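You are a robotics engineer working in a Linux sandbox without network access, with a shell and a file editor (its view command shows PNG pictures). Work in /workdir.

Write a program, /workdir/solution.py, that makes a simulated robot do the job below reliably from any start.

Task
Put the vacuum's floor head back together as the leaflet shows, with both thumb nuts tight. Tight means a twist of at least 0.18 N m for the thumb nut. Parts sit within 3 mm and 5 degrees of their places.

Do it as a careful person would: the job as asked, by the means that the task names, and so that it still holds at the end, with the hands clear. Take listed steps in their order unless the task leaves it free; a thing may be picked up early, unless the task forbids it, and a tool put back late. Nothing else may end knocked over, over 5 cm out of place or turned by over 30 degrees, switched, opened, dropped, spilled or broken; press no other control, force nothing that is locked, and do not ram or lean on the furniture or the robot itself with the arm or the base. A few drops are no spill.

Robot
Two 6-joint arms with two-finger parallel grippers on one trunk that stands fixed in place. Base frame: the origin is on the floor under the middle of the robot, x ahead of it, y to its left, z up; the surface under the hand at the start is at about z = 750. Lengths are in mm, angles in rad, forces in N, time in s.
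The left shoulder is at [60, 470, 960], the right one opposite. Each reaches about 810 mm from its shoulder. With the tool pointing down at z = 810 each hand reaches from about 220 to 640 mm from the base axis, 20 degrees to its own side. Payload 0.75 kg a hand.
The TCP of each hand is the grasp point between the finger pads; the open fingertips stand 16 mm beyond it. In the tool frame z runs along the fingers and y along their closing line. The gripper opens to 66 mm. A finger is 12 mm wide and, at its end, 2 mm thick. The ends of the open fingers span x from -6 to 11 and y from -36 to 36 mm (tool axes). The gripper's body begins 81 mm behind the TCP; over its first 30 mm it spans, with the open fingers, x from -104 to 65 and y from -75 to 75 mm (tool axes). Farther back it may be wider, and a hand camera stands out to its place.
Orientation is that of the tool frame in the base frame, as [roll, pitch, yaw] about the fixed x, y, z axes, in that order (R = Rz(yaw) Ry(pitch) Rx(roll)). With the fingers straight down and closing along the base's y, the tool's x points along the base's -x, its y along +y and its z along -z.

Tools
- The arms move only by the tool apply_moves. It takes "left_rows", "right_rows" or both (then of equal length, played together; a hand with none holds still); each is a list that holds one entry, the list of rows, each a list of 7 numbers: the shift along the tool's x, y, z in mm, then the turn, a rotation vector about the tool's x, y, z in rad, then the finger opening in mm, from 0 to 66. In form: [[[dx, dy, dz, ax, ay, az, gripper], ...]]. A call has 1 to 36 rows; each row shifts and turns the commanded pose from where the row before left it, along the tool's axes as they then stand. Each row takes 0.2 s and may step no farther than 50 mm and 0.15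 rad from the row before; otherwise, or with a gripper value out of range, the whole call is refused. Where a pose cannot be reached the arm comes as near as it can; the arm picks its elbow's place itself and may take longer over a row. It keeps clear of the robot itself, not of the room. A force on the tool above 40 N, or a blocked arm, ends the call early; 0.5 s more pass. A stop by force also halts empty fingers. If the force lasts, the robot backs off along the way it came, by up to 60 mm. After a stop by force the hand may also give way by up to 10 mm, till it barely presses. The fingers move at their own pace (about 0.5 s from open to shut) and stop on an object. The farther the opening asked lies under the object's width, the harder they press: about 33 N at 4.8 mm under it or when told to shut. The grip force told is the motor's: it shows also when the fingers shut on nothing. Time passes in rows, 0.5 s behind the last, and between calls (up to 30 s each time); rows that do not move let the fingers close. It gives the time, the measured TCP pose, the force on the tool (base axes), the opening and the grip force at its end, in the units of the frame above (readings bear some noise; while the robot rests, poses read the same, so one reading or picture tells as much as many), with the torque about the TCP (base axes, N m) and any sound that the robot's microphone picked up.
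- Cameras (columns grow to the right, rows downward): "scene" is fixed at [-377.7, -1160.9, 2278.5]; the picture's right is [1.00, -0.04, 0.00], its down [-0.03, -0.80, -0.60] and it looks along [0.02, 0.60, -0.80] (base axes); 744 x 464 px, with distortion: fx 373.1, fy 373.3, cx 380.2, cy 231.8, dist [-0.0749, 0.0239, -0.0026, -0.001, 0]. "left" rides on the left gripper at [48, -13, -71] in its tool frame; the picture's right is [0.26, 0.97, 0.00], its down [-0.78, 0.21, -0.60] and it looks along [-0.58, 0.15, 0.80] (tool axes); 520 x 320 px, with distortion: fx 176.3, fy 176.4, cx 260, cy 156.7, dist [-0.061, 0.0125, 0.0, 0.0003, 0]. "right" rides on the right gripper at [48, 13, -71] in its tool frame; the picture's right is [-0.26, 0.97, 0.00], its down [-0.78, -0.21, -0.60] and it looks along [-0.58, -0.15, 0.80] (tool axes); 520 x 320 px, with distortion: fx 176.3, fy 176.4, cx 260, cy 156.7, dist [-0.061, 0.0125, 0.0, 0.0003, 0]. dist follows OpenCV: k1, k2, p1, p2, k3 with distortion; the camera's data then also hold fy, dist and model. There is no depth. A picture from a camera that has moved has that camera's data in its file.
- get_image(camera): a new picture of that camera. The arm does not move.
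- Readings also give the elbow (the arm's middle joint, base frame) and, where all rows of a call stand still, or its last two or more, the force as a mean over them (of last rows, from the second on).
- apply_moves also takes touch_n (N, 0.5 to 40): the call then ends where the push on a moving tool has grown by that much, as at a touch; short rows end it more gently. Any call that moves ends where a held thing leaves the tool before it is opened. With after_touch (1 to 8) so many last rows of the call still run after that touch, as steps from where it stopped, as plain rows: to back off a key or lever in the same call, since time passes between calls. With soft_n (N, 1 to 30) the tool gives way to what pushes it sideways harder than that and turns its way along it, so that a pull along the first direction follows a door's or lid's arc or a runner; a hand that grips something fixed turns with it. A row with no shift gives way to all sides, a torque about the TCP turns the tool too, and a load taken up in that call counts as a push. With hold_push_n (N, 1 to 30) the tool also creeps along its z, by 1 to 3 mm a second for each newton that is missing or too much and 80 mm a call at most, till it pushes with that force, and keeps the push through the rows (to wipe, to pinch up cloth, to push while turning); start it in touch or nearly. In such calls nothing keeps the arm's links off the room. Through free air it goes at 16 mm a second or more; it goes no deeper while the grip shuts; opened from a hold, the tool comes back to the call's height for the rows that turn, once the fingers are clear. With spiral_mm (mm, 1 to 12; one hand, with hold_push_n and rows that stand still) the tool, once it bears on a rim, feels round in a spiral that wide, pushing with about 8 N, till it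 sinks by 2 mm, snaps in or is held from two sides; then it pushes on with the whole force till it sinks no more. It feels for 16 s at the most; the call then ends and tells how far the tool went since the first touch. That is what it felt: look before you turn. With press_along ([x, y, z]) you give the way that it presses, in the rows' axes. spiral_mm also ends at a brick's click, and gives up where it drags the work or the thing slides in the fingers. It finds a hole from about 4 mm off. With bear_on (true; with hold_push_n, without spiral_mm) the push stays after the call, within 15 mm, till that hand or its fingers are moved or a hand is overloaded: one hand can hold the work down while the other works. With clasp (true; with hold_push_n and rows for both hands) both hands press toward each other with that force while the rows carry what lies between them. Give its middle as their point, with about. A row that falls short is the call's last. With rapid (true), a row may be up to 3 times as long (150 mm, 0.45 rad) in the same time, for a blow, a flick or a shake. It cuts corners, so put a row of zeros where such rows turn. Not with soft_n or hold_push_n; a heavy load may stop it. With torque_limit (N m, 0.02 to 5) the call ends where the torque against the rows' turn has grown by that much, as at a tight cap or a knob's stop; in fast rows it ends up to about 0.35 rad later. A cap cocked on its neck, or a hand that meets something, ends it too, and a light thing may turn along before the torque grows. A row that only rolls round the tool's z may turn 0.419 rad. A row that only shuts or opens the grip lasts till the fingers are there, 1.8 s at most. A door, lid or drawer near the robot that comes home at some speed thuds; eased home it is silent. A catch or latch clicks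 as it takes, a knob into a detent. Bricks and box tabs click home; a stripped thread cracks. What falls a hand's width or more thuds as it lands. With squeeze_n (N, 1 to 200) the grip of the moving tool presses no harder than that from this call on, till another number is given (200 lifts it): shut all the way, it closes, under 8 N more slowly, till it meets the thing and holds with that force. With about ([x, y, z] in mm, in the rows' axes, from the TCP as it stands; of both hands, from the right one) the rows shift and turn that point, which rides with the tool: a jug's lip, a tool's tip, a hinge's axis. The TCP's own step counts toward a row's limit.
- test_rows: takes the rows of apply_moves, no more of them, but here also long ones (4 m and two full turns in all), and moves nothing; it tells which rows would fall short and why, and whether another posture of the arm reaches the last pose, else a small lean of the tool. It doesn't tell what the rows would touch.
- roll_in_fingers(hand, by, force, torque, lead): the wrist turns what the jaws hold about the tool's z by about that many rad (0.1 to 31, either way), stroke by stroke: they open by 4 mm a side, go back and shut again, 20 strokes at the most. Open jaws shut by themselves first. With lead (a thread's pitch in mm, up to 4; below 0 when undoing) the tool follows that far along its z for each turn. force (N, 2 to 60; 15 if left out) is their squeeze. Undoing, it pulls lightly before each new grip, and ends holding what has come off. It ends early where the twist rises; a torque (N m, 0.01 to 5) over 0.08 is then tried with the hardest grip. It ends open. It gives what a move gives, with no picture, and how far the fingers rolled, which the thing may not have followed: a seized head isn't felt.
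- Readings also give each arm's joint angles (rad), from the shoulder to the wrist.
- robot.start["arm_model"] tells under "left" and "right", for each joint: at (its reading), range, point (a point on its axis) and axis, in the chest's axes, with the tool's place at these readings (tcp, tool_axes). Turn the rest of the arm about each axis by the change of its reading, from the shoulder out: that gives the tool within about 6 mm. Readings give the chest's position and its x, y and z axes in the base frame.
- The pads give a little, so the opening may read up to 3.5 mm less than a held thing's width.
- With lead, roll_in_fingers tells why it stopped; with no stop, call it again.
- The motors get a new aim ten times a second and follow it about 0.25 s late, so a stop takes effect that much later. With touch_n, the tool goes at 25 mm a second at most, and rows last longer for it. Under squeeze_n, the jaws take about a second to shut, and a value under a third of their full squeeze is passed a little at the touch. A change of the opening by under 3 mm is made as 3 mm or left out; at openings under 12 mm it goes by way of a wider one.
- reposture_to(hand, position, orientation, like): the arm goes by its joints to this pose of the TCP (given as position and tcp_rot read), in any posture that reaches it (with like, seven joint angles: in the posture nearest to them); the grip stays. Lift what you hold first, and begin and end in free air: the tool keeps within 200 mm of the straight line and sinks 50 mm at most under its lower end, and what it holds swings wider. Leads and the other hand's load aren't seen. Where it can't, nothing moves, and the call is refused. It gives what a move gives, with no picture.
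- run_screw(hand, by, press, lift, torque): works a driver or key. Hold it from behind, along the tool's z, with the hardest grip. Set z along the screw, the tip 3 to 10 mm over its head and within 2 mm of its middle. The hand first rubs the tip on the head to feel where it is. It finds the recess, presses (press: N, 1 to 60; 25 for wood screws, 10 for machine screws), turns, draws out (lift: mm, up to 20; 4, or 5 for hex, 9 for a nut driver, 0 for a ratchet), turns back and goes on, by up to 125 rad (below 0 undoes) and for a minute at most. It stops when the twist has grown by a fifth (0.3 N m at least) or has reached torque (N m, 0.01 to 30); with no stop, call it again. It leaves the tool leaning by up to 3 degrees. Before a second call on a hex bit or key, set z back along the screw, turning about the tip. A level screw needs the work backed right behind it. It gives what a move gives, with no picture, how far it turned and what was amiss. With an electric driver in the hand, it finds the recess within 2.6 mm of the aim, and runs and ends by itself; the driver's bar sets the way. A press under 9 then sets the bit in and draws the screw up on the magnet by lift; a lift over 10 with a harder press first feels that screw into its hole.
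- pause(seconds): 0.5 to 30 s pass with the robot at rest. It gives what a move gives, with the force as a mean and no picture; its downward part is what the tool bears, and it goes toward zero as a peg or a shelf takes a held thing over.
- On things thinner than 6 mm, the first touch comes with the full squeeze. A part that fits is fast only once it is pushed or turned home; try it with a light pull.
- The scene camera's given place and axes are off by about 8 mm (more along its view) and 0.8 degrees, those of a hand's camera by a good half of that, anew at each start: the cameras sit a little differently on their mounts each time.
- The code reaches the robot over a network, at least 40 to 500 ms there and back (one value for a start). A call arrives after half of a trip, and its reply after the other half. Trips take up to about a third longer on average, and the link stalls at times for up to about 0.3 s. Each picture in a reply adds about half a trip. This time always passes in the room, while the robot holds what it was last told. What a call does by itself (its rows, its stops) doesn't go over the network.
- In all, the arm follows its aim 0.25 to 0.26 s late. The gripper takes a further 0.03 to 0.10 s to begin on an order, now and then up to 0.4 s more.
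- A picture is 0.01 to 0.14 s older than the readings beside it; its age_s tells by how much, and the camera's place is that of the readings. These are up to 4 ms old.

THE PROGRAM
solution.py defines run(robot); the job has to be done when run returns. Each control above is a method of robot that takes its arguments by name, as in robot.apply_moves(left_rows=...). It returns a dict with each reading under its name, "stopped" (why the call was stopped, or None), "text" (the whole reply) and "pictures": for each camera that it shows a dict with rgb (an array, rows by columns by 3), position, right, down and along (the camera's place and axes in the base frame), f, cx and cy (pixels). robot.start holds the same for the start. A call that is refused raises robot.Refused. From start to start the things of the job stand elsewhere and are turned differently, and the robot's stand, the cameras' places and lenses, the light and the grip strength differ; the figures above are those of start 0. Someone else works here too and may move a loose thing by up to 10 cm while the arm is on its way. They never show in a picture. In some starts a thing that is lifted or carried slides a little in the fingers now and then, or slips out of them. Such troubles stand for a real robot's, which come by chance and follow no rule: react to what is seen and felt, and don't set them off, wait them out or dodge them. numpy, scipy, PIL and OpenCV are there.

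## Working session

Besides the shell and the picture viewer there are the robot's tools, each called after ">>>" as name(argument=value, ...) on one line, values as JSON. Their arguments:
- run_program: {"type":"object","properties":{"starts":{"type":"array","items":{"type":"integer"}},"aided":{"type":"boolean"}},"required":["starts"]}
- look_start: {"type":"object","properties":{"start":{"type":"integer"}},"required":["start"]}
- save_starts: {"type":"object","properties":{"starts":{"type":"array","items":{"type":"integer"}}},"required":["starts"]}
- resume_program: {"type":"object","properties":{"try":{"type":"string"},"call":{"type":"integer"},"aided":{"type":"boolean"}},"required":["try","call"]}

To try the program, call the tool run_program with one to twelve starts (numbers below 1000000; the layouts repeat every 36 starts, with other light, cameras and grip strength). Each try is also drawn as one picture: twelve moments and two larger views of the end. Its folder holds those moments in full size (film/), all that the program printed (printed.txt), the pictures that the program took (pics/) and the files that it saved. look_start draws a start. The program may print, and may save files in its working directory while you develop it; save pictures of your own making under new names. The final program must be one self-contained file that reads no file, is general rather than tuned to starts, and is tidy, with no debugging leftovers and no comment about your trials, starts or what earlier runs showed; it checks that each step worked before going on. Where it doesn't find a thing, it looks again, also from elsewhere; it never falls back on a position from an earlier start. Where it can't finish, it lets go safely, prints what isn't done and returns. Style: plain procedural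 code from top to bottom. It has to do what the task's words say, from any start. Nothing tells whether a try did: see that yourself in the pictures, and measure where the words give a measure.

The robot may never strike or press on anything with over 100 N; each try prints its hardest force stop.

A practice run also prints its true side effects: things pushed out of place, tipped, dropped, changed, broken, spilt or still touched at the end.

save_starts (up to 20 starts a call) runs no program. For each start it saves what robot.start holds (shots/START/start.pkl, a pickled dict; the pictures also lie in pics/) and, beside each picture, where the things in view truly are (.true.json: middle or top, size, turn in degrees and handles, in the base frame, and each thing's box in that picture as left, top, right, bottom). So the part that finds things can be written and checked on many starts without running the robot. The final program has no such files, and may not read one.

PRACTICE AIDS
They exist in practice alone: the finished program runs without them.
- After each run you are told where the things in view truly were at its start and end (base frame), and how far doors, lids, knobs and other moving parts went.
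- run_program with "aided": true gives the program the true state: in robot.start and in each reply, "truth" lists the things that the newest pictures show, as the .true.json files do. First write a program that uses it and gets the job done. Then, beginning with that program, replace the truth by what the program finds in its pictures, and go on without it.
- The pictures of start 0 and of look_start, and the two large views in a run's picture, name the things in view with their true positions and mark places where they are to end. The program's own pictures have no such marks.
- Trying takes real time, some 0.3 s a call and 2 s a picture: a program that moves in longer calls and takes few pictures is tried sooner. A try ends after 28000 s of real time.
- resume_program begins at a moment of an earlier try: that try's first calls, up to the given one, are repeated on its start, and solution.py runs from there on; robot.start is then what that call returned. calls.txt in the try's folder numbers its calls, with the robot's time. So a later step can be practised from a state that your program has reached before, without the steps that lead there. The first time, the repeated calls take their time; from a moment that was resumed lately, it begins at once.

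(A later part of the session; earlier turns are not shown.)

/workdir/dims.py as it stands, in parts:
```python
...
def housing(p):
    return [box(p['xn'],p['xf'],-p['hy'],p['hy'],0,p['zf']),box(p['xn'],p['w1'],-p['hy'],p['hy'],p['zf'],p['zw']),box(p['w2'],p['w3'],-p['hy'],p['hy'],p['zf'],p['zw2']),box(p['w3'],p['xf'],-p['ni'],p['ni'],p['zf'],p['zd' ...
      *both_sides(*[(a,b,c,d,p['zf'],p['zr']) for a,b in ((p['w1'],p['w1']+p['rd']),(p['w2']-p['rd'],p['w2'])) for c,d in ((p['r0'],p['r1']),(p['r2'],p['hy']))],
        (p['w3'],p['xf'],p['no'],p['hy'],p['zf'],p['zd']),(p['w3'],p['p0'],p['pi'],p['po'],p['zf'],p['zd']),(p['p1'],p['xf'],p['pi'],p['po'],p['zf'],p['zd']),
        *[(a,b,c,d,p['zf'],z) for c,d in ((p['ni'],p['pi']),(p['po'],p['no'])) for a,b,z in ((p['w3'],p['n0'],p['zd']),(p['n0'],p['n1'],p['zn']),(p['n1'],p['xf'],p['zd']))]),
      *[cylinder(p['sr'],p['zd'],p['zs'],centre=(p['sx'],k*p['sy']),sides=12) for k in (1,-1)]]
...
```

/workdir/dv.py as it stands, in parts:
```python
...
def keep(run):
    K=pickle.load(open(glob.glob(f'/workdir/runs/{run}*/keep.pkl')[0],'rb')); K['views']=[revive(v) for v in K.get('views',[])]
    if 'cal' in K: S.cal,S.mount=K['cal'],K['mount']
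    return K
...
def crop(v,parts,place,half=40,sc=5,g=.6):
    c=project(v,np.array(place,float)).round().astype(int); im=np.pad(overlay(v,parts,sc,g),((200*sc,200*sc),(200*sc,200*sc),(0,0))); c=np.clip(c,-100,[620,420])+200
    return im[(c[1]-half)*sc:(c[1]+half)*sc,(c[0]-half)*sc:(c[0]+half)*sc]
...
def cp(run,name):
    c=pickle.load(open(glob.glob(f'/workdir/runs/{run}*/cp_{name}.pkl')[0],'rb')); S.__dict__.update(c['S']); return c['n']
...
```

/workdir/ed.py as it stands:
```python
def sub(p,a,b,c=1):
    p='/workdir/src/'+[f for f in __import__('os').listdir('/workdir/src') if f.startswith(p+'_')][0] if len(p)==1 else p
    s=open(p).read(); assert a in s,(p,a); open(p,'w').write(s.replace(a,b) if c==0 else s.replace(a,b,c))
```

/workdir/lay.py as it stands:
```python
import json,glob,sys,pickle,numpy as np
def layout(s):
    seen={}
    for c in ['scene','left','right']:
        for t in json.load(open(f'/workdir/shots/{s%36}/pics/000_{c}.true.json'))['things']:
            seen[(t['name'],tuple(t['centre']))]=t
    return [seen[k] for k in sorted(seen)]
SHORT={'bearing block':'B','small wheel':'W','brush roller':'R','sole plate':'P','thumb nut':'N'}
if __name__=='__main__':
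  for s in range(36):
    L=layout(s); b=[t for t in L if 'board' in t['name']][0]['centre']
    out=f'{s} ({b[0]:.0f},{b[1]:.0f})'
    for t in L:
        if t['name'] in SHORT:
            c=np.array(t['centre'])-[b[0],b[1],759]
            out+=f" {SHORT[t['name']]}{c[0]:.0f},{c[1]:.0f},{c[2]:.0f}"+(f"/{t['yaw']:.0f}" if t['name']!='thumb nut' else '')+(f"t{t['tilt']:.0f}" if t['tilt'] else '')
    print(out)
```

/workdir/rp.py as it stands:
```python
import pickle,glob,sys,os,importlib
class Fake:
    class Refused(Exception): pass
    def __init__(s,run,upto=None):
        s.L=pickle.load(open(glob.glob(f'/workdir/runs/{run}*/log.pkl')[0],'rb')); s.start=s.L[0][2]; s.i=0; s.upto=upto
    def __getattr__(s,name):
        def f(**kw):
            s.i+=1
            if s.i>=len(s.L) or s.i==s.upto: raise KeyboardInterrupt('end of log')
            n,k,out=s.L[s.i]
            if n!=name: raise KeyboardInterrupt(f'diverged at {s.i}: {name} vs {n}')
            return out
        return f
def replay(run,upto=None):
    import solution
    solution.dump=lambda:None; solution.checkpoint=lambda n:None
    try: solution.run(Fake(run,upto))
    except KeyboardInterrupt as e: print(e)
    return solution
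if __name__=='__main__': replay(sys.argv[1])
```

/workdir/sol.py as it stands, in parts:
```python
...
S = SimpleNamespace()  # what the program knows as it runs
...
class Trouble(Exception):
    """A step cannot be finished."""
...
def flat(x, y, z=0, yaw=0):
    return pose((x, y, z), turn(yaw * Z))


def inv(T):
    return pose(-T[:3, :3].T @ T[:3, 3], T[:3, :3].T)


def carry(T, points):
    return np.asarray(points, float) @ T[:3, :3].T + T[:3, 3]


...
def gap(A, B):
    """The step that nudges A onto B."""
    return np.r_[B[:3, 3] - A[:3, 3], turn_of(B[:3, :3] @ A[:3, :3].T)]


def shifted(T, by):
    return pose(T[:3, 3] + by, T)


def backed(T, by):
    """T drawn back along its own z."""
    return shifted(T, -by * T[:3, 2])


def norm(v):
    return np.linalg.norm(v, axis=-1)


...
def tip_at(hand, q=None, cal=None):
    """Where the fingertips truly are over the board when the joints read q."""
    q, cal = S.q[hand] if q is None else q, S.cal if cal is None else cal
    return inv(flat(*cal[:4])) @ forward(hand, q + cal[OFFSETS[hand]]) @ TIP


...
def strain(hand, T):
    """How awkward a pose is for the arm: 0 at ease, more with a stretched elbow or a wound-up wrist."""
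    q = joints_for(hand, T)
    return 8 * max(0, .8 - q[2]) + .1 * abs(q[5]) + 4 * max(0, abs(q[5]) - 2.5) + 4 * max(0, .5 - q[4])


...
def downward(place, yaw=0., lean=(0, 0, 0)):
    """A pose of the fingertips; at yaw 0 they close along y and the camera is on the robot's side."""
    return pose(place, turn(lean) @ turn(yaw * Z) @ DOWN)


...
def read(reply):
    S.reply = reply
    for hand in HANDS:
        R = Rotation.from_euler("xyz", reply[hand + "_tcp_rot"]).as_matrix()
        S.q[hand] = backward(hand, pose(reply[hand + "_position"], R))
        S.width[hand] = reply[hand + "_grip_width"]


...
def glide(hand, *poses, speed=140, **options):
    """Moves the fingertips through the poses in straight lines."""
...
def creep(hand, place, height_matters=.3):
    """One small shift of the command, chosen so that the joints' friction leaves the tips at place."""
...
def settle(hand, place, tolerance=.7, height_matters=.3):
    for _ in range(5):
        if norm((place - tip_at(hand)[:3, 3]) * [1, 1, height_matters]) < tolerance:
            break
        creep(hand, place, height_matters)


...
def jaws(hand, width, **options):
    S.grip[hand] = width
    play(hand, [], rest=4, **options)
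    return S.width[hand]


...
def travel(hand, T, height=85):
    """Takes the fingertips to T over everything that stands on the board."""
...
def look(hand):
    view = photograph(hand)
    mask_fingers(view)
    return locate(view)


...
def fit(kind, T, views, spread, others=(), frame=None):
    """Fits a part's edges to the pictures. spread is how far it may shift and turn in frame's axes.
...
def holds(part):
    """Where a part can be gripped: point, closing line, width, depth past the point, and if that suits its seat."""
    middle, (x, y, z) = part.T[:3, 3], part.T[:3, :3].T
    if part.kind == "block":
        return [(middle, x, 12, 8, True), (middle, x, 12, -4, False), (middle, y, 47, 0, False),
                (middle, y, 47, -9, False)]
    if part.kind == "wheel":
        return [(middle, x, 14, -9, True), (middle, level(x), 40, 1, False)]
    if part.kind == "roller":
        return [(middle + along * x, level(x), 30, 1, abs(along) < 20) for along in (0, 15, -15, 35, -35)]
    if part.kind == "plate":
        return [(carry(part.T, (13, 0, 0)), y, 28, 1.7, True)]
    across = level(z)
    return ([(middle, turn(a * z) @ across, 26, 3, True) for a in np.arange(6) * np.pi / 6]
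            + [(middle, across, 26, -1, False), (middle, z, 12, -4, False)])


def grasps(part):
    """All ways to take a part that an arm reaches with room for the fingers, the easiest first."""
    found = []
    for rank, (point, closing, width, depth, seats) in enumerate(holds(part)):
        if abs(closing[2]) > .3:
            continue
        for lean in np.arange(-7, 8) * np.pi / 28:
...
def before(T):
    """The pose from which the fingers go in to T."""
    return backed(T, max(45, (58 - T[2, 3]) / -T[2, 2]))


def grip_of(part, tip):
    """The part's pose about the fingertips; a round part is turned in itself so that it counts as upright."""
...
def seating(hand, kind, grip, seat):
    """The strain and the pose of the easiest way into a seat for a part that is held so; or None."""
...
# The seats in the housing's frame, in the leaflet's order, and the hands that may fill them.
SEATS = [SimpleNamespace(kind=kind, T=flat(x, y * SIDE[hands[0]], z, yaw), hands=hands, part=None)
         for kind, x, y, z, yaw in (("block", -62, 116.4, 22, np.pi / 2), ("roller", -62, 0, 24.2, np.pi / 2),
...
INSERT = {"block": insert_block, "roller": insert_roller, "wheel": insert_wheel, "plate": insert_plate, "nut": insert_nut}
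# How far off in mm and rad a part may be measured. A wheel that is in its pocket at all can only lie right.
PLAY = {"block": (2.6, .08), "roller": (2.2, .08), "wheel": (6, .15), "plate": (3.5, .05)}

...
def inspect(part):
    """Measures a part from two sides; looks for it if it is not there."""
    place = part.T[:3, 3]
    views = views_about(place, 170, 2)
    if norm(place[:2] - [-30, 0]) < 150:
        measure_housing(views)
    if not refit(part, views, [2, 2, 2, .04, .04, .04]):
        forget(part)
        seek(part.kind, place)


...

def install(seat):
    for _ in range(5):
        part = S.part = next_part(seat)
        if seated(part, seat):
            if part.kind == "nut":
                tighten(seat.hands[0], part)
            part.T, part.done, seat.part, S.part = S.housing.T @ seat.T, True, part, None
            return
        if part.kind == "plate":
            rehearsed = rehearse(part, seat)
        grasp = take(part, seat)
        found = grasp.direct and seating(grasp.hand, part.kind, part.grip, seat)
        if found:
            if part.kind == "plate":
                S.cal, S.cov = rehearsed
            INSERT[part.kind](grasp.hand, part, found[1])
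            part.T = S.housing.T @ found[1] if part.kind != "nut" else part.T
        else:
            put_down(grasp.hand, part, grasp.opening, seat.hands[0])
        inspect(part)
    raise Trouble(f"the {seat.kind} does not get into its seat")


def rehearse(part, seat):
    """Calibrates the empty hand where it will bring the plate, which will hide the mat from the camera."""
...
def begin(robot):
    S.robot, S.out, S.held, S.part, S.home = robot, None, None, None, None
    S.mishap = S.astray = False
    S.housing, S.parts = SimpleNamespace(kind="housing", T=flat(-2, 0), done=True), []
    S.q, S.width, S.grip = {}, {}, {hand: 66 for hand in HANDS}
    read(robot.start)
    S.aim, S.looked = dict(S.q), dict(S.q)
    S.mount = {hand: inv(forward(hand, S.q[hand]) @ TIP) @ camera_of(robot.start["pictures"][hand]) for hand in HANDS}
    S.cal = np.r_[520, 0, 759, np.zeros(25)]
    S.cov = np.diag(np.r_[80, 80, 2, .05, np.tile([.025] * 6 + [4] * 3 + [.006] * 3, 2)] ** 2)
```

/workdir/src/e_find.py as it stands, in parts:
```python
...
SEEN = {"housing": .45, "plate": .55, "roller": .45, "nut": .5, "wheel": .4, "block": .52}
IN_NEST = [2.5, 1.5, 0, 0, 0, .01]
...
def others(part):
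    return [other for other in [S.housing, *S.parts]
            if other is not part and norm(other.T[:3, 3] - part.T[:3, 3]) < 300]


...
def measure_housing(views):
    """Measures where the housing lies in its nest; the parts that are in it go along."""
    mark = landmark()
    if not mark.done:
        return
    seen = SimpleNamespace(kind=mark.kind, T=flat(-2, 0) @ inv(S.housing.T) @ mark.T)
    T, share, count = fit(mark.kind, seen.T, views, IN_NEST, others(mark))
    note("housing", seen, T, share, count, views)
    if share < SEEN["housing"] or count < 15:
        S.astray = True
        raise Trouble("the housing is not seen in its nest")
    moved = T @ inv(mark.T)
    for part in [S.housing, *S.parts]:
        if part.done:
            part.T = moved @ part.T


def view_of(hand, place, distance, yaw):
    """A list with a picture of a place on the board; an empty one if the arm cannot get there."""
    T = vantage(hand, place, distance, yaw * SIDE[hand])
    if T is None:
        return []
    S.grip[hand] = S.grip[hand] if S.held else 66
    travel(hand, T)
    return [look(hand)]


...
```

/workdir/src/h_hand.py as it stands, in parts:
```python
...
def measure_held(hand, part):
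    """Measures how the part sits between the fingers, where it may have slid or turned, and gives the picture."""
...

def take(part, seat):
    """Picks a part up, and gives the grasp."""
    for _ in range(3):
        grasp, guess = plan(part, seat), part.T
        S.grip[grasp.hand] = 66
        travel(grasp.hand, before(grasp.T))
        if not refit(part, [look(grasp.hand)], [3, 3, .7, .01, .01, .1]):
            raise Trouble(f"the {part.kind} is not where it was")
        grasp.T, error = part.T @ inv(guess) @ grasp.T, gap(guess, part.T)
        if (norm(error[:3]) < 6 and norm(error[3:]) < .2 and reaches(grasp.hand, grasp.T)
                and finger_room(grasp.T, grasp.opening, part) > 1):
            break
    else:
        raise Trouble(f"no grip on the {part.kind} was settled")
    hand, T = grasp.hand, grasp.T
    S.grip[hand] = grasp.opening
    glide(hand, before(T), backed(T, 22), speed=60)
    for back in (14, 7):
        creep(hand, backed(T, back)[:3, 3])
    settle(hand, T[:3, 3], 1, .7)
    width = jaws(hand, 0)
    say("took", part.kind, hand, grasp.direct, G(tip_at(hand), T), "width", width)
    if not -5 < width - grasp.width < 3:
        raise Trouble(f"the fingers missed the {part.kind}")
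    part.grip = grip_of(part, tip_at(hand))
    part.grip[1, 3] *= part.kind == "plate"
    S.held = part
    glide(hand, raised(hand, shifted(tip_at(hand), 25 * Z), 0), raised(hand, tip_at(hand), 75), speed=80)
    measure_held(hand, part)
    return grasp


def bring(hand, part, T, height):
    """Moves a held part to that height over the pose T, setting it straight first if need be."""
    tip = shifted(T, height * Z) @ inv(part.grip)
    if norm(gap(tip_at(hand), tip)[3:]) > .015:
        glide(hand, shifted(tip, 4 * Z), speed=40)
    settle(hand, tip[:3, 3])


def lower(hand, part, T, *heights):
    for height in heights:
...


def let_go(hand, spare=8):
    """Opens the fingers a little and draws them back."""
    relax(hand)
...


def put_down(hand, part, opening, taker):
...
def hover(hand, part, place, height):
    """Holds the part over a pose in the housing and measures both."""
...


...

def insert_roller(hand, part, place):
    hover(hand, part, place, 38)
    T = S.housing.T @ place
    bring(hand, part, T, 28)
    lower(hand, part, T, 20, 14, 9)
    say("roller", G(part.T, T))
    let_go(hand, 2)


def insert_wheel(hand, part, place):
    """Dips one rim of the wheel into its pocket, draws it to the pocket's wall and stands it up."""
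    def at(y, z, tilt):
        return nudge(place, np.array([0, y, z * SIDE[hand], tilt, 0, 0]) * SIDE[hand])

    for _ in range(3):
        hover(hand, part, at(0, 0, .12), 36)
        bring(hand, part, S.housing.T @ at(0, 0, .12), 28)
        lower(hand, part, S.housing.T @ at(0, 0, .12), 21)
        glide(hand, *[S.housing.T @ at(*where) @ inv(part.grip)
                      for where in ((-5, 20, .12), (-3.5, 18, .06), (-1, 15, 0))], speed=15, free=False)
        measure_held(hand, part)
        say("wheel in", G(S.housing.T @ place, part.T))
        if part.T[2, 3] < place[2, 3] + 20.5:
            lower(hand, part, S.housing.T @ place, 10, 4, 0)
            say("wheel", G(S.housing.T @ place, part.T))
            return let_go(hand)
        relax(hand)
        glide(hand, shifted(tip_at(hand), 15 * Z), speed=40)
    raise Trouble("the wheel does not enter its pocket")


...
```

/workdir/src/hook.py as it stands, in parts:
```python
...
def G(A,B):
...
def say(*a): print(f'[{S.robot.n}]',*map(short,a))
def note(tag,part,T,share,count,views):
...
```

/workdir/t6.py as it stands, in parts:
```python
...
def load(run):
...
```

View /workdir/pics/a.png

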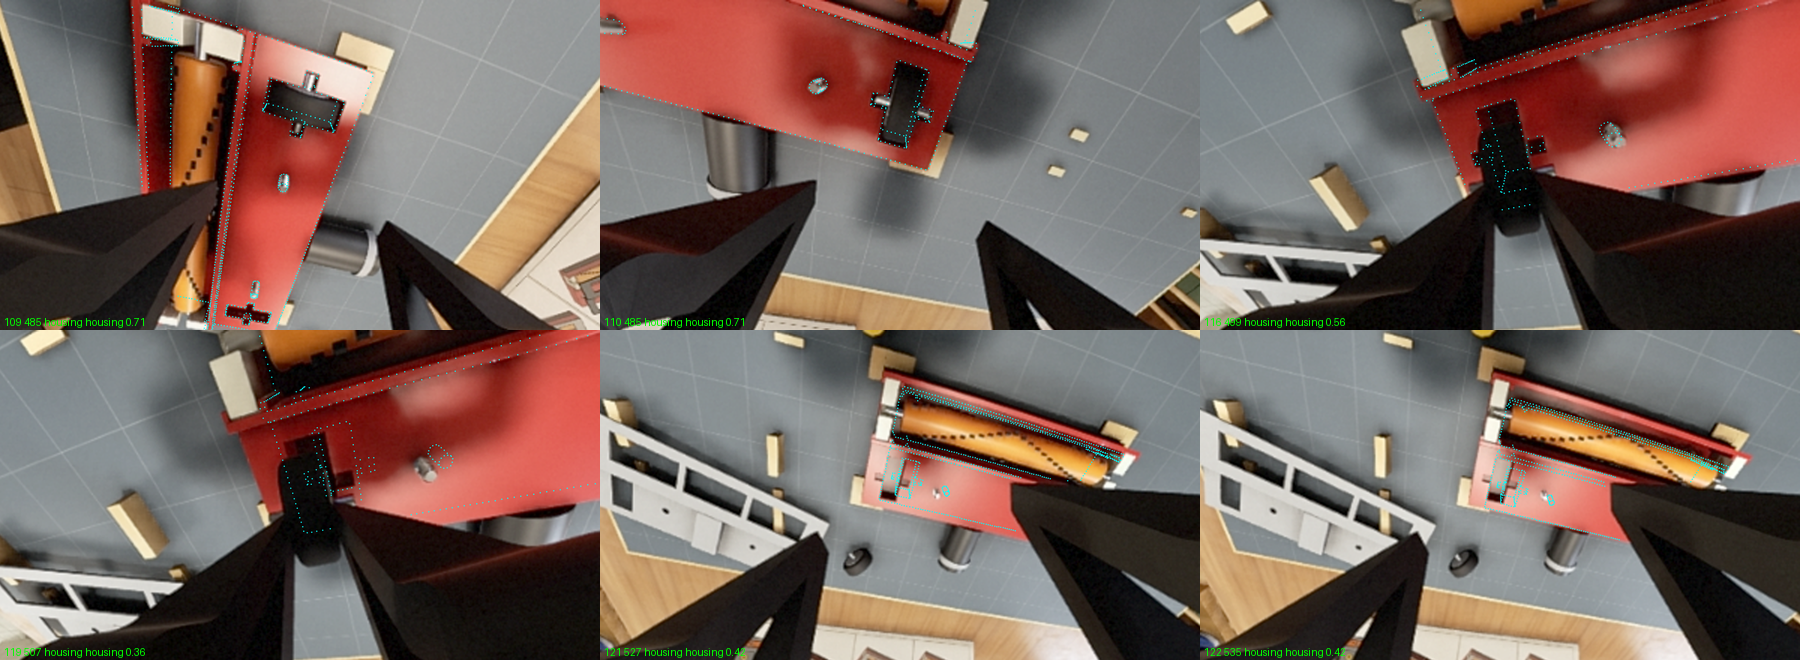

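```bash
cd /workdir; python - <<'E'
from dv import *
for r,c in (('049_start73','s7'),('049_start74','s2'),('049_start74','s3'),('049_start74','s4'),('049_start75','back')):
    cp(r,c); print(r,c,np.linalg.det(S.housing.T))
E
python - <<'E'
from ed import sub
s=open('src/e_find.py').read()
a=s.index('    seen = SimpleNamespace(kind=mark'); b=s.index('def view_of')
s=s[:a]+'''    T, share, count = fit(mark.kind, flat(-2, 0) @ mark.place, views, IN_NEST, others(mark))
    note("housing", mark, T, share, count, views)
    if share < SEEN["housing"] or count < 15:
        S.astray = True
        raise Trouble("the housing is not seen in its nest")
    T = T @ inv(mark.place)
    for part in [S.housing, *S.parts]:
        if part.done:
            part.T = T @ part.place


'''+s[b:]
open('src/e_find.py','w').write(s)
sub('j','T=flat(-2, 0), done=True)','T=flat(-2, 0), place=np.eye(4), done=True)')
sub('j',"part.T, part.done, seat.part, S.part = S.housing.T @ seat.T, True, part, None","part.T, part.place, part.done, S.part = S.housing.T @ seat.T, seat.T, True, None")
sub('j',", hands=hands, part=None)",", hands=hands)")
s=open('src/h_hand.py').read()
a=s.index('def insert_roller'); b=s.index('def insert_wheel')
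s=s[:a]+'''def centre_roller(hand, part, place, height):
    """Brings the held roller midway between the blocks, where nothing else would centre it, and lets it go."""
    for _ in range(4):
        measure_housing([measure_held(hand, part)])
        T = shifted(S.housing.T @ place, height * Z)
        say("roller", G(T, part.T))
        if abs(gap(T, part.T)[1]) < .7:
            break
        settle(hand, (T @ inv(part.grip))[:3, 3], .5, .1)
    let_go(hand, 2)


def insert_roller(hand, part, place):
    hover(hand, part, place, 38)
    bring(hand, part, S.housing.T @ place, 28)
    lower(hand, part, S.housing.T @ place, 20, 14, 9)
    centre_roller(hand, part, place, 9)


def shift_roller(part, seat):
    """Pinches the top of the roller as it lies in its bearings, and slides it along them."""
    T = min((S.housing.T @ downward((-62, 0, 30), yaw) for yaw in (np.pi / 2, -np.pi / 2)),
            key=lambda T: strain("left", T))
    S.grip["left"] = 66
    travel("left", before(T))
    measure_housing([look("left")])
    T[:2, 3] = carry(S.housing.T, (-62, 0, 30))[:2]
    close_on("left", T, 34, 29)
    part.grip, S.held = grip_of(part, tip_at("left")), part
    centre_roller("left", part, seat.T, 1)


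'''+s[b:]
s=s.replace('''    hand, T = grasp.hand, grasp.T
    S.grip[hand] = grasp.opening
    glide(hand, before(T), backed(T, 22), speed=60)
    for back in (14, 7):
        creep(hand, backed(T, back)[:3, 3])
    settle(hand, T[:3, 3], 1, .7)
    width = jaws(hand, 0)
    say("took", part.kind, hand, grasp.direct, G(tip_at(hand), T), "width", width)
    if not -5 < width - grasp.width < 3:
        raise Trouble(f"the fingers missed the {part.kind}")
''','''    hand = grasp.hand
    close_on(hand, grasp.T, grasp.opening, grasp.width)
    say("took", part.kind, hand, grasp.direct, G(tip_at(hand), grasp.T), "width", S.width[hand])
''')
s=s.replace('''def take(part, seat):''','''def close_on(hand, T, opening, width):
    """Goes in to the pose T and shuts the fingers on something of that width."""
    S.grip[hand] = opening
    glide(hand, before(T), backed(T, 22), speed=60)
    for back in (14, 7):
        creep(hand, backed(T, back)[:3, 3])
    settle(hand, T[:3, 3], 1, .7)
    if not -5 < jaws(hand, 0) - width < 3:
        raise Trouble(f"the fingers shut to {S.width[hand]:.0f} mm instead of {width} mm")


def take(part, seat):''')
open('src/h_hand.py','w').write(s)
sub('j','''        if part.kind == "plate":
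            rehearsed = rehearse(part, seat)
        grasp = take(part, seat)
        found = grasp.direct and seating(grasp.hand, part.kind, part.grip, seat)
        if found:
            if part.kind == "plate":
                S.cal, S.cov = rehearsed
            INSERT[part.kind](grasp.hand, part, found[1])
            part.T = S.housing.T @ found[1] if part.kind != "nut" else part.T
        else:
            put_down(grasp.hand, part, grasp.opening, seat.hands[0])
        inspect(part)
''','''        if part.kind == "roller" and norm(gap(S.housing.T @ seat.T, part.T)[:3] * [3, 1, 3]) < 12:
            shift_roller(part, seat)
        else:
            move(part, seat)
        inspect(part)
''')
sub('j','''def install(seat):''','''def move(part, seat):
    """Takes a part to its seat if one grip will do, else to a place from which one will."""
    rehearsed = rehearse(part, seat) if part.kind == "plate" else None
    grasp = take(part, seat)
    found = grasp.direct and seating(grasp.hand, part.kind, part.grip, seat)
    if not found:
        return put_down(grasp.hand, part, grasp.opening, seat.hands[0])
    S.cal, S.cov = rehearsed or (S.cal, S.cov)
    INSERT[part.kind](grasp.hand, part, found[1])
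    if part.kind != "nut":
        part.T = S.housing.T @ found[1]


def install(seat):''')
sub('j','"roller": (2.2, .08)','"roller": (1.8, .08)')
sub('j','''views, [2, 2, 2, .04, .04, .04])''','''views, [2, 3 if part.kind == "roller" else 2, 2, .04, .04, .04])''')
E
grep -n "wheel" runs/049_start74/printed.txt | sed -n '8,30p' | cut -c1-100; sed -n '/^\[320\]/,/^== s5/p' runs/049_start73/printed.txt | cut -c1-150 | head -40
```

```text
049_start73 s7 1.1495664369339886
049_start74 s2 0.999999999967792
049_start74 s3 0.966008086790358
049_start74 s4 0.8708092793616998
049_start75 back 0.9307822228266955
69:[230]    refit wheel [-0.5 -0.7  0.3] [  1.   2. -33.] 0.69 127
70:[235] took wheel left True [ 0.8 -0.3  1. ] [5. 6. 5.] width 15.0
71:[237]    held wheel [0.6 0.4 2. ] [ 1.  1. -1.] 0.59 77
72:[240]    held wheel [-0.2 -0.2  0.3] [-2. -0.  2.] 0.53 79
74:[245]    held wheel [-0.1 -0.1  0.1] [-2.  0. -0.] 0.50 77
75:[245] wheel in [ 2.5 -0.5 25.3] [-8. -9.  1.]
76:[249]    held wheel [-0.2 -0.1  0.3] [-1. -0.  0.] 0.57 77
78:[254]    held wheel [ 0.2 -0.  -0.1] [-2.  0. -0.] 0.50 75
79:[254] wheel in [ 1.8  0.1 25.6] [-5. -7.  3.]
80:[258]    held wheel [-0.3 -0.   0.2] [-1.  0. -0.] 0.53 77
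82:[265]    held wheel [ 0.3 -0.  -0.3] [-1.  0. -0.] 0.49 75
83:[265] wheel in [ 1.6  0.4 25.5] [ -4. -10.   5.]
84:Mishap: the wheel does not enter its pocket.
85:[273]    held wheel [0.3 0.2 0.3] [ 1.  1. -1.] 0.60 78
86:[285]    refit wheel [-3.3 -6.3  0.5] [11.  5. -9.] 0.70 262
87:[288]    refit wheel [ 0.1 -0.6 -0. ] [  2.   2. -21.] 0.64 119
88:[293] took wheel left True [-0.9  0.9 -0.3] [-1.  4.  6.] width 15.0
89:[295]    held wheel [-0.4 -0.4 -0. ] [ 0.  0. -1.] 0.54 68
90:[299]    held wheel [-0.   0.1  0. ] [ 1. -0.  0.] 0.48 69
92:[304]    held wheel [-0.2  0.1  0.2] [ 1. -0. -1.] 0.52 71
93:[304] wheel in [ 2.7 -0.7 23.6] [-10. -14.   6.]
94:[308]    held wheel [-0.3 -0.   0.2] [ 1.  0. -0.] 0.46 75
96:[312]    held wheel [ 0.2  0.  -0.2] [ 1. -0. -1.] 0.51 71
```

```bash
cd /workdir; grep -h "wheel in" runs/049*/printed.txt | cut -c1-40 | tr '\n' ';'; echo; python tr.py 049_start74 239 254 | cut -c1-130; grep -h -B3 -A6 "left the tool" runs/049_start73/printed.txt | cut -c1-110 | head -30
```

```text
[252] wheel in [ 1.5 -0.8 24.9] [ -1. -1;[261] wheel in [ 2.1  0.8 25. ] [ -3. -1;[271] wheel in [-1.9  0.1 11.8] [ 4.  5.;[301] wheel in [ 1.3  0.8 14.7] [ 4. -7.;[245] wheel in [ 2.5 -0.5 25.3] [-8. -9.;[254] wheel in [ 1.8  0.1 25.6] [-5. -7.;[265] wheel in [ 1.6  0.4 25.5] [ -4. -1;[304] wheel in [ 2.7 -0.7 23.6] [-10. -1;[312] wheel in [ 1.6  0.9 24.6] [ -3. -1;[323] wheel in [ 3.2 -0.6 23.8] [ -6. -1;[362] wheel in [ 2.3  0.8 25.6] [-9. -5.;[374] wheel in [ 1.3  0.  25.7] [-5. -3.;[383] wheel in [ 1.3  0.9 25.9] [-9. -2.;[420] wheel in [ 3.7 -1.  23.7] [ -7. -1;[429] wheel in [ 1.6  1.6 25. ] [-1. -5.;[439] wheel in [ 1.5  0.9 24.8] [-1. -3.;[475] wheel in [ 0.  -0.7  7.5] [-2.  2.;[503] wheel in [ 3.1  0.9 25.4] [  9. -1;[190] wheel in [ 1.8 -0.1 25.4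] [-4. -7.;[200] wheel in [ 2.2 -0.2 25.2] [-9. -9.;[212] wheel in [-2.1  0.2 11.8] [2. 4. 3;[244] wheel in [-2.7  1.1 12.5] [-1.  3.;
239 l tip [-3.9 99.3 68.5] held [-1.8 99.  62.6] z [ 0.    0.12 -0.99] F [2. 0. 3.] q [-0.83  0.81  1.03  0.08  1.41 -0.85] w 15.0
241 l tip [-3.9 97.7 58. ] held [-1.8 97.6 52.4] z [ 0.    0.12 -0.99] F [ 1. -1.  4.] q [-0.84  0.83  1.04  0.08  1.39 -0.86] w 1
242 l tip [-4.3 98.2 57.8] held [-2.3 98.2 52.2] z [-0.    0.13 -0.99] F [-4.  3.  1.] q [-0.84  0.83  1.04  0.08  1.39 -0.86] w 1
243 l tip [-4.5 98.2 55.6] held [-2.4 98.2 50. ] z [-0.    0.13 -0.99] F [-11.  11.   6.] q [-0.84  0.84  1.04  0.08  1.39 -0.86] 
244 l tip [-1.6 98.2 56.4] held [ 0.6 97.5 50.8] z [ 0.01  0.01 -1.  ] F [ 4. -4. 10.] q [-0.8   0.76  1.17  0.    1.23 -0.79] w 1
246 l tip [-1.7 98.1 56.5] held [ 0.4 97.3 50.9] z [ 0.01  0.   -1.  ] F [-5.  5.  2.] q [-0.8   0.76  1.18 -0.    1.23 -0.79] w 1
247 l tip [-2.1 98.6 67.3] held [-0.1 97.8 61.7] z [ 0.    0.01 -1.  ] F [ 0. -1. -6.] q [-0.8   0.75  1.16  0.    1.26 -0.8 ] w 1
248 l tip [-4.  96.4 68. ] held [-2.  96.2 62.4] z [ 0.    0.12 -0.99] F [-10.  12.  -0.] q [-0.84  0.82  1.02  0.08  1.41 -0.84] 
250 l tip [-0.1 98.2 59.1] held [-0.6 99.5 53.8] z [ 0.01  0.12 -0.99] F [-6.  7.  2.] q [-0.83  0.84  1.02  0.08  1.39 -0.84] w 1
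251 l tip [-1.3 97.2 58.2] held [-1.8 98.5 53. ] z [ 0.    0.13 -0.99] F [-11.  12.   1.] q [-0.84  0.84  1.02  0.08  1.39 -0.84] 
252 l tip [-0.5 96.  55.9] held [-1.  97.3 50.6] z [ 0.01  0.12 -0.99] F [ 8. -8.  8.] q [-0.84  0.84  1.03  0.08  1.37 -0.84] w 1
253 l tip [ 0.5 97.6 56.6] held [-0.1 98.3 51.3] z [ 0.01  0.01 -1.  ] F [ 5. -6. 10.] q [-0.8   0.77  1.15  0.    1.24 -0.79] w 1
end of log
[315]    housing housing [ 1.8 -0.1  0. ] [ -0.   0. -10.] 0.70 520
[318]    refit plate [1.8 0.2 0.1] [-3.  9. -0.] 0.79 618
[323] took plate right True [ 0.1  1.1 -0.6] [6. 4. 5.] width 29.0
   [324] apply_moves: stopped in row 5 (right hand): the held thing left the tool; the commanded pose is now t
Mishap: the right arm was stopped: stopped in row 5 (right hand): the held thing left the tool; the commanded 
[334] found plate [  44.8 -295.9   14.9] [ 0. -0.  1.] 1.02
[337]    housing housing [ 2.  -0.1  0. ] [-0.  0. -9.] 0.75 621
[339]    housing housing [2. 0. 0.] [ -0.   0. -10.] 0.70 521
[342]    refit plate [0.4 0.2 0.2] [-0.  8. -1.] 0.79 612
[347] took plate right True [ 0.5  0.5 -0. ] [-1. -0.  7.] width 29.0
   [348] apply_moves: stopped in row 5 (right hand): the held thing left the tool; the commanded pose is now t
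Mishap: the right arm was stopped: stopped in row 5 (right hand): the held thing left the tool; the commanded 
[358] found plate [  44.  -295.9   15.1] [-0. -0.  1.] 1.02
[361]    housing housing [ 1.9 -0.2  0. ] [-0.  0. -9.] 0.78 598
[363]    housing housing [2. 0. 0.] [ -0.   0. -10.] 0.69 525
[366]    refit plate [0.3 0.2 0.1] [-0.  5. -2.] 0.79 613
[371] took plate right True [ 0.1 -0.2  1.4] [ 7. -6.  5.] width 29.0
[373]    held plate [ 0.2 -0.4 -0.3] [  3. -11.   2.] 0.60 478
```

```bash
cd /workdir; python - <<'E'
from dv import *
K=keep('049_start74'); V=K['views']; ims=[]
for n in (240,245,254,304,475):
    vs=[v for v in V if int(v.tag.split()[0])==n]; v=vs[0]
    H=[w for w in V if 'housing' in w.tag and int(w.tag.split()[0])<=n][-1].parts[0]
    ims.append(np.vstack([crop(v,[],v.parts[0].T[:3,3]-[0,0,12],48,4,.4),crop(v,v.parts+[H],v.parts[0].T[:3,3]-[0,0,12],48,4,.4)]))
cv2.imwrite('pics/b.png',np.hstack(ims)[...,::-1])
E
```

```text
(no output)
```

View /workdir/pics/b.png

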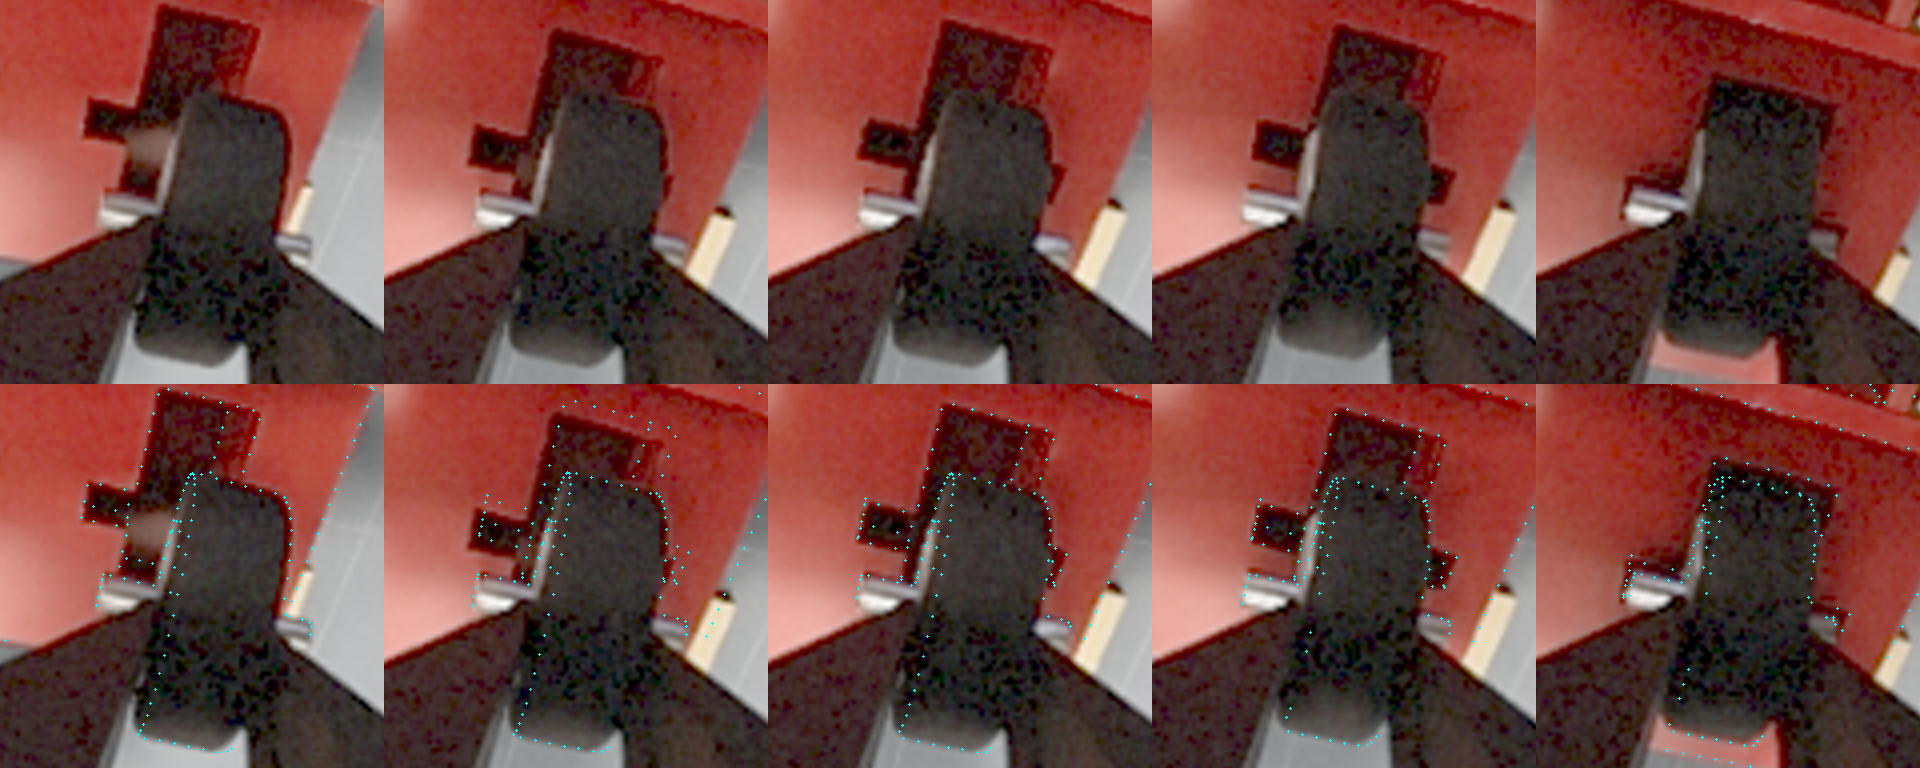

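```bash
cd /workdir; python tr.py 049_start73 322 326 | cut -c1-150;  python tr.py 049_start73 347 349 | cut -c1-150; python tr.py 049_start73 371 372 | cut -c1-150; python - <<'E'
import pickle
L=pickle.load(open('/workdir/runs/049_start73/log.pkl','rb'))
for i in (323,324,347,348,371,372): print(i,L[i][2]['right_grip_width'],L[i][2]['right_grasp_force'],L[i][2]['clock'],[l for l in L[i][2]['text'].split('\n') if 'sound' in l or 'heard' in l], len(L[i][1]['right_rows'][0]))
E
sed -n '/^\[522\]/,/^\[558\]/p' runs/049_start73/printed.txt | cut -c1-120 | head
```

```text
322 r tip [  59.7 -295.8   14.1] held [  62.8 -295.1   14.1] z [ 0.11 -0.01 -0.99] F [ 2. -0.  3.] q [ 0.41  0.59  1.67 -0.1   0.82  0.43] w 45.8
323 r tip [  59.8 -296.1   13.9] held [  62.9 -295.4   13.9] z [ 0.11 -0.01 -0.99] F [1. 0. 3.] q [ 0.41  0.59  1.67 -0.1   0.82  0.44] w 29.0
324 r tip [  59.9 -294.9   67.7] held [  49.9 -293.2   68.9] z [ 0.1  -0.01 -0.99] F [2. 0. 1.] q [ 0.41  0.49  1.63 -0.09  0.96  0.42] w 0.0
325 r tip [  60.  -294.9   67.7] held [  63.1 -294.1   67.7] z [ 0.1  -0.01 -0.99] F [2. 1. 1.] q [ 0.41  0.49  1.63 -0.09  0.96  0.42] w 0.0
326 r tip [  59.9 -294.9   67.7] held [  63.  -294.1   67.7] z [ 0.1  -0.01 -0.99] F [2. 1. 2.] q [ 0.41  0.49  1.63 -0.09  0.96  0.42] w 0.0
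end of log
347 r tip [  57.9 -296.4   13.2] held [  61.  -295.8   13.2] z [ 0.1  -0.   -0.99] F [-2. -1.  4.] q [ 0.41  0.59  1.67 -0.09  0.82  0.44] w 29.0
348 r tip [  59.3 -295.8   71.7] held [  49.6 -294.5   73.4] z [ 0.11  0.01 -0.99] F [1. 1. 2.] q [ 0.4   0.48  1.64 -0.08  0.96  0.43] w 0.0
349 r tip [  59.3 -295.8   71.7] held [  62.3 -295.1   71.7] z [ 0.11  0.01 -0.99] F [1. 0. 2.] q [ 0.4   0.48  1.64 -0.08  0.96  0.43] w 0.0
end of log
371 r tip [  57.4 -296.    12. ] held [  60.5 -295.5   12. ] z [ 0.1  -0.01 -0.99] F [-3. -0.  2.] q [ 0.41  0.59  1.67 -0.1   0.82  0.48] w 29.0
372 r tip [  54.4 -296.2   73.1] held [  44.4 -295.6   76.5] z [ 0.09 -0.01 -1.  ] F [-0.  1. -7.] q [ 0.41  0.47  1.64 -0.09  0.99  0.45] w 29.0
end of log
323 29.0 32.7 592.1 [] 4
324 0.0 26.3 594.0 [] 7
347 29.0 33.2 646.1 [] 4
348 0.0 24.4 648.2 [] 7
371 29.0 32.7 700.2 [] 4
372 29.0 32.8 702.1 [] 7
[522] took nut right True [ 0.4 -0.4  0.5] [-0.  0.  5.] width 24.5
[524]    held nut [ 1.3  0.  -0.6] [ 0. -2.  0.] 0.67 35
[527]    held nut [ 0.1  0.1 -0.2] [ 4. -3.  0.] 0.72 35
[527]    housing plate [ 1.6 -1.3 -0. ] [ 0. -0. -7.] 0.35 319
Mishap: the housing is not seen in its nest.
[532]    held nut [-0.   0.2  0.1] [-4.  0.  0.] 0.74 33
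[545] board right [434.34  -1.8  758.64   0.  ] (0.64 0.42 0.41)
[545]    housing plate [ 2.2 -0.4 -0. ] [ -0.  -0. -18.] 0.53 845
[549]    refit nut [-0.1  0.1  0.6] [ 14. -36.   2.] 0.86 110
[552]    refit nut [ 0.1 -0.1 -0. ] [ -0.  -1. -13.] 0.91 57
```

```bash
cd /workdir && ls && wc -l src/*.py && cat mk mkr && cat x8.py r0.py
```

```text
base.py
c008.pkl
c008b.pkl
data
dev.py
dims.py
dv.py
ed.py
f1.pkl
f1.py
grid0.py
lay.py
mdl0.py
mk
mkr
mont.py
o1.txt
o2.txt
old
pics
plot.py
r0.py
rp.py
runs
shots
sol.py
solution.py
src
start0
sv.py
t10.py
t11.py
t12.py
t13.py
t14.py
t15.py
t16.py
t17.py
t18.py
t19.py
t2.py
t20.py
t21.py
t22.py
t23.py
t24.py
t25.py
t26.py
t3.py
t4.py
t5.py
t6.py
t7.py
t8.py
t9.py
tab.py
tr.py
x1.py
x2.py
x3.py
x4.py
x5.py
x6.py
x7.py
x8.py
xl.py
xs.py
  167 src/a_geom.py
  165 src/b_move.py
  314 src/c_cam.py
  170 src/d_model.py
   81 src/e_find.py
  182 src/f_detect.py
  169 src/g_plan.py
  302 src/h_hand.py
   54 src/hook.py
   88 src/i_board.py
  164 src/j_run.py
 1856 total
#!/bin/bash
cd /workdir; cat src/[a-z]_*.py > sol.py; cat sol.py src/hook.py "$@" > solution.py; python -c "import solution"
#!/bin/bash
# mkr RUN FIRST [LAST] : build a resume program; prints the call number
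cd /workdir; cat > r1.py <<F
def run(robot):
    restore(robot,'$1','$2'); S.__dict__.setdefault('astray',False); $4
    main('$2','$3')
F
./mk x8.py r1.py; python -c "
import pickle,glob;print(glob.glob('runs/$1*')[0],pickle.load(open(glob.glob('runs/$1*/cp_$2.pkl')[0],'rb'))['n'])"

def stages():
    return [('stock',2,take_stock),('edges',4,clear_edges),('haul',3,bring_board_near)]+[(f's{i}',6,install,seat) for i,seat in enumerate(SEATS)]+[('back',3,return_board),('park',2,withdraw)]
def main(first=None,last=None):
    on=first is None
    try:
        for name,*a in stages():
            if on:
                t=time.process_time(); ok=persist(*a); print('==',name,ok,S.robot.n,f"clock {S.reply['clock']:.0f} cpu {time.process_time()-t:.0f}"); checkpoint(name,0)
                if not ok or name==last: break
            on=on or name==first
    except Exception: traceback.print_exc(file=__import__('sys').stdout)
    save_state(); dump()
def run(robot):
    begin(Spy(robot)); main()
```

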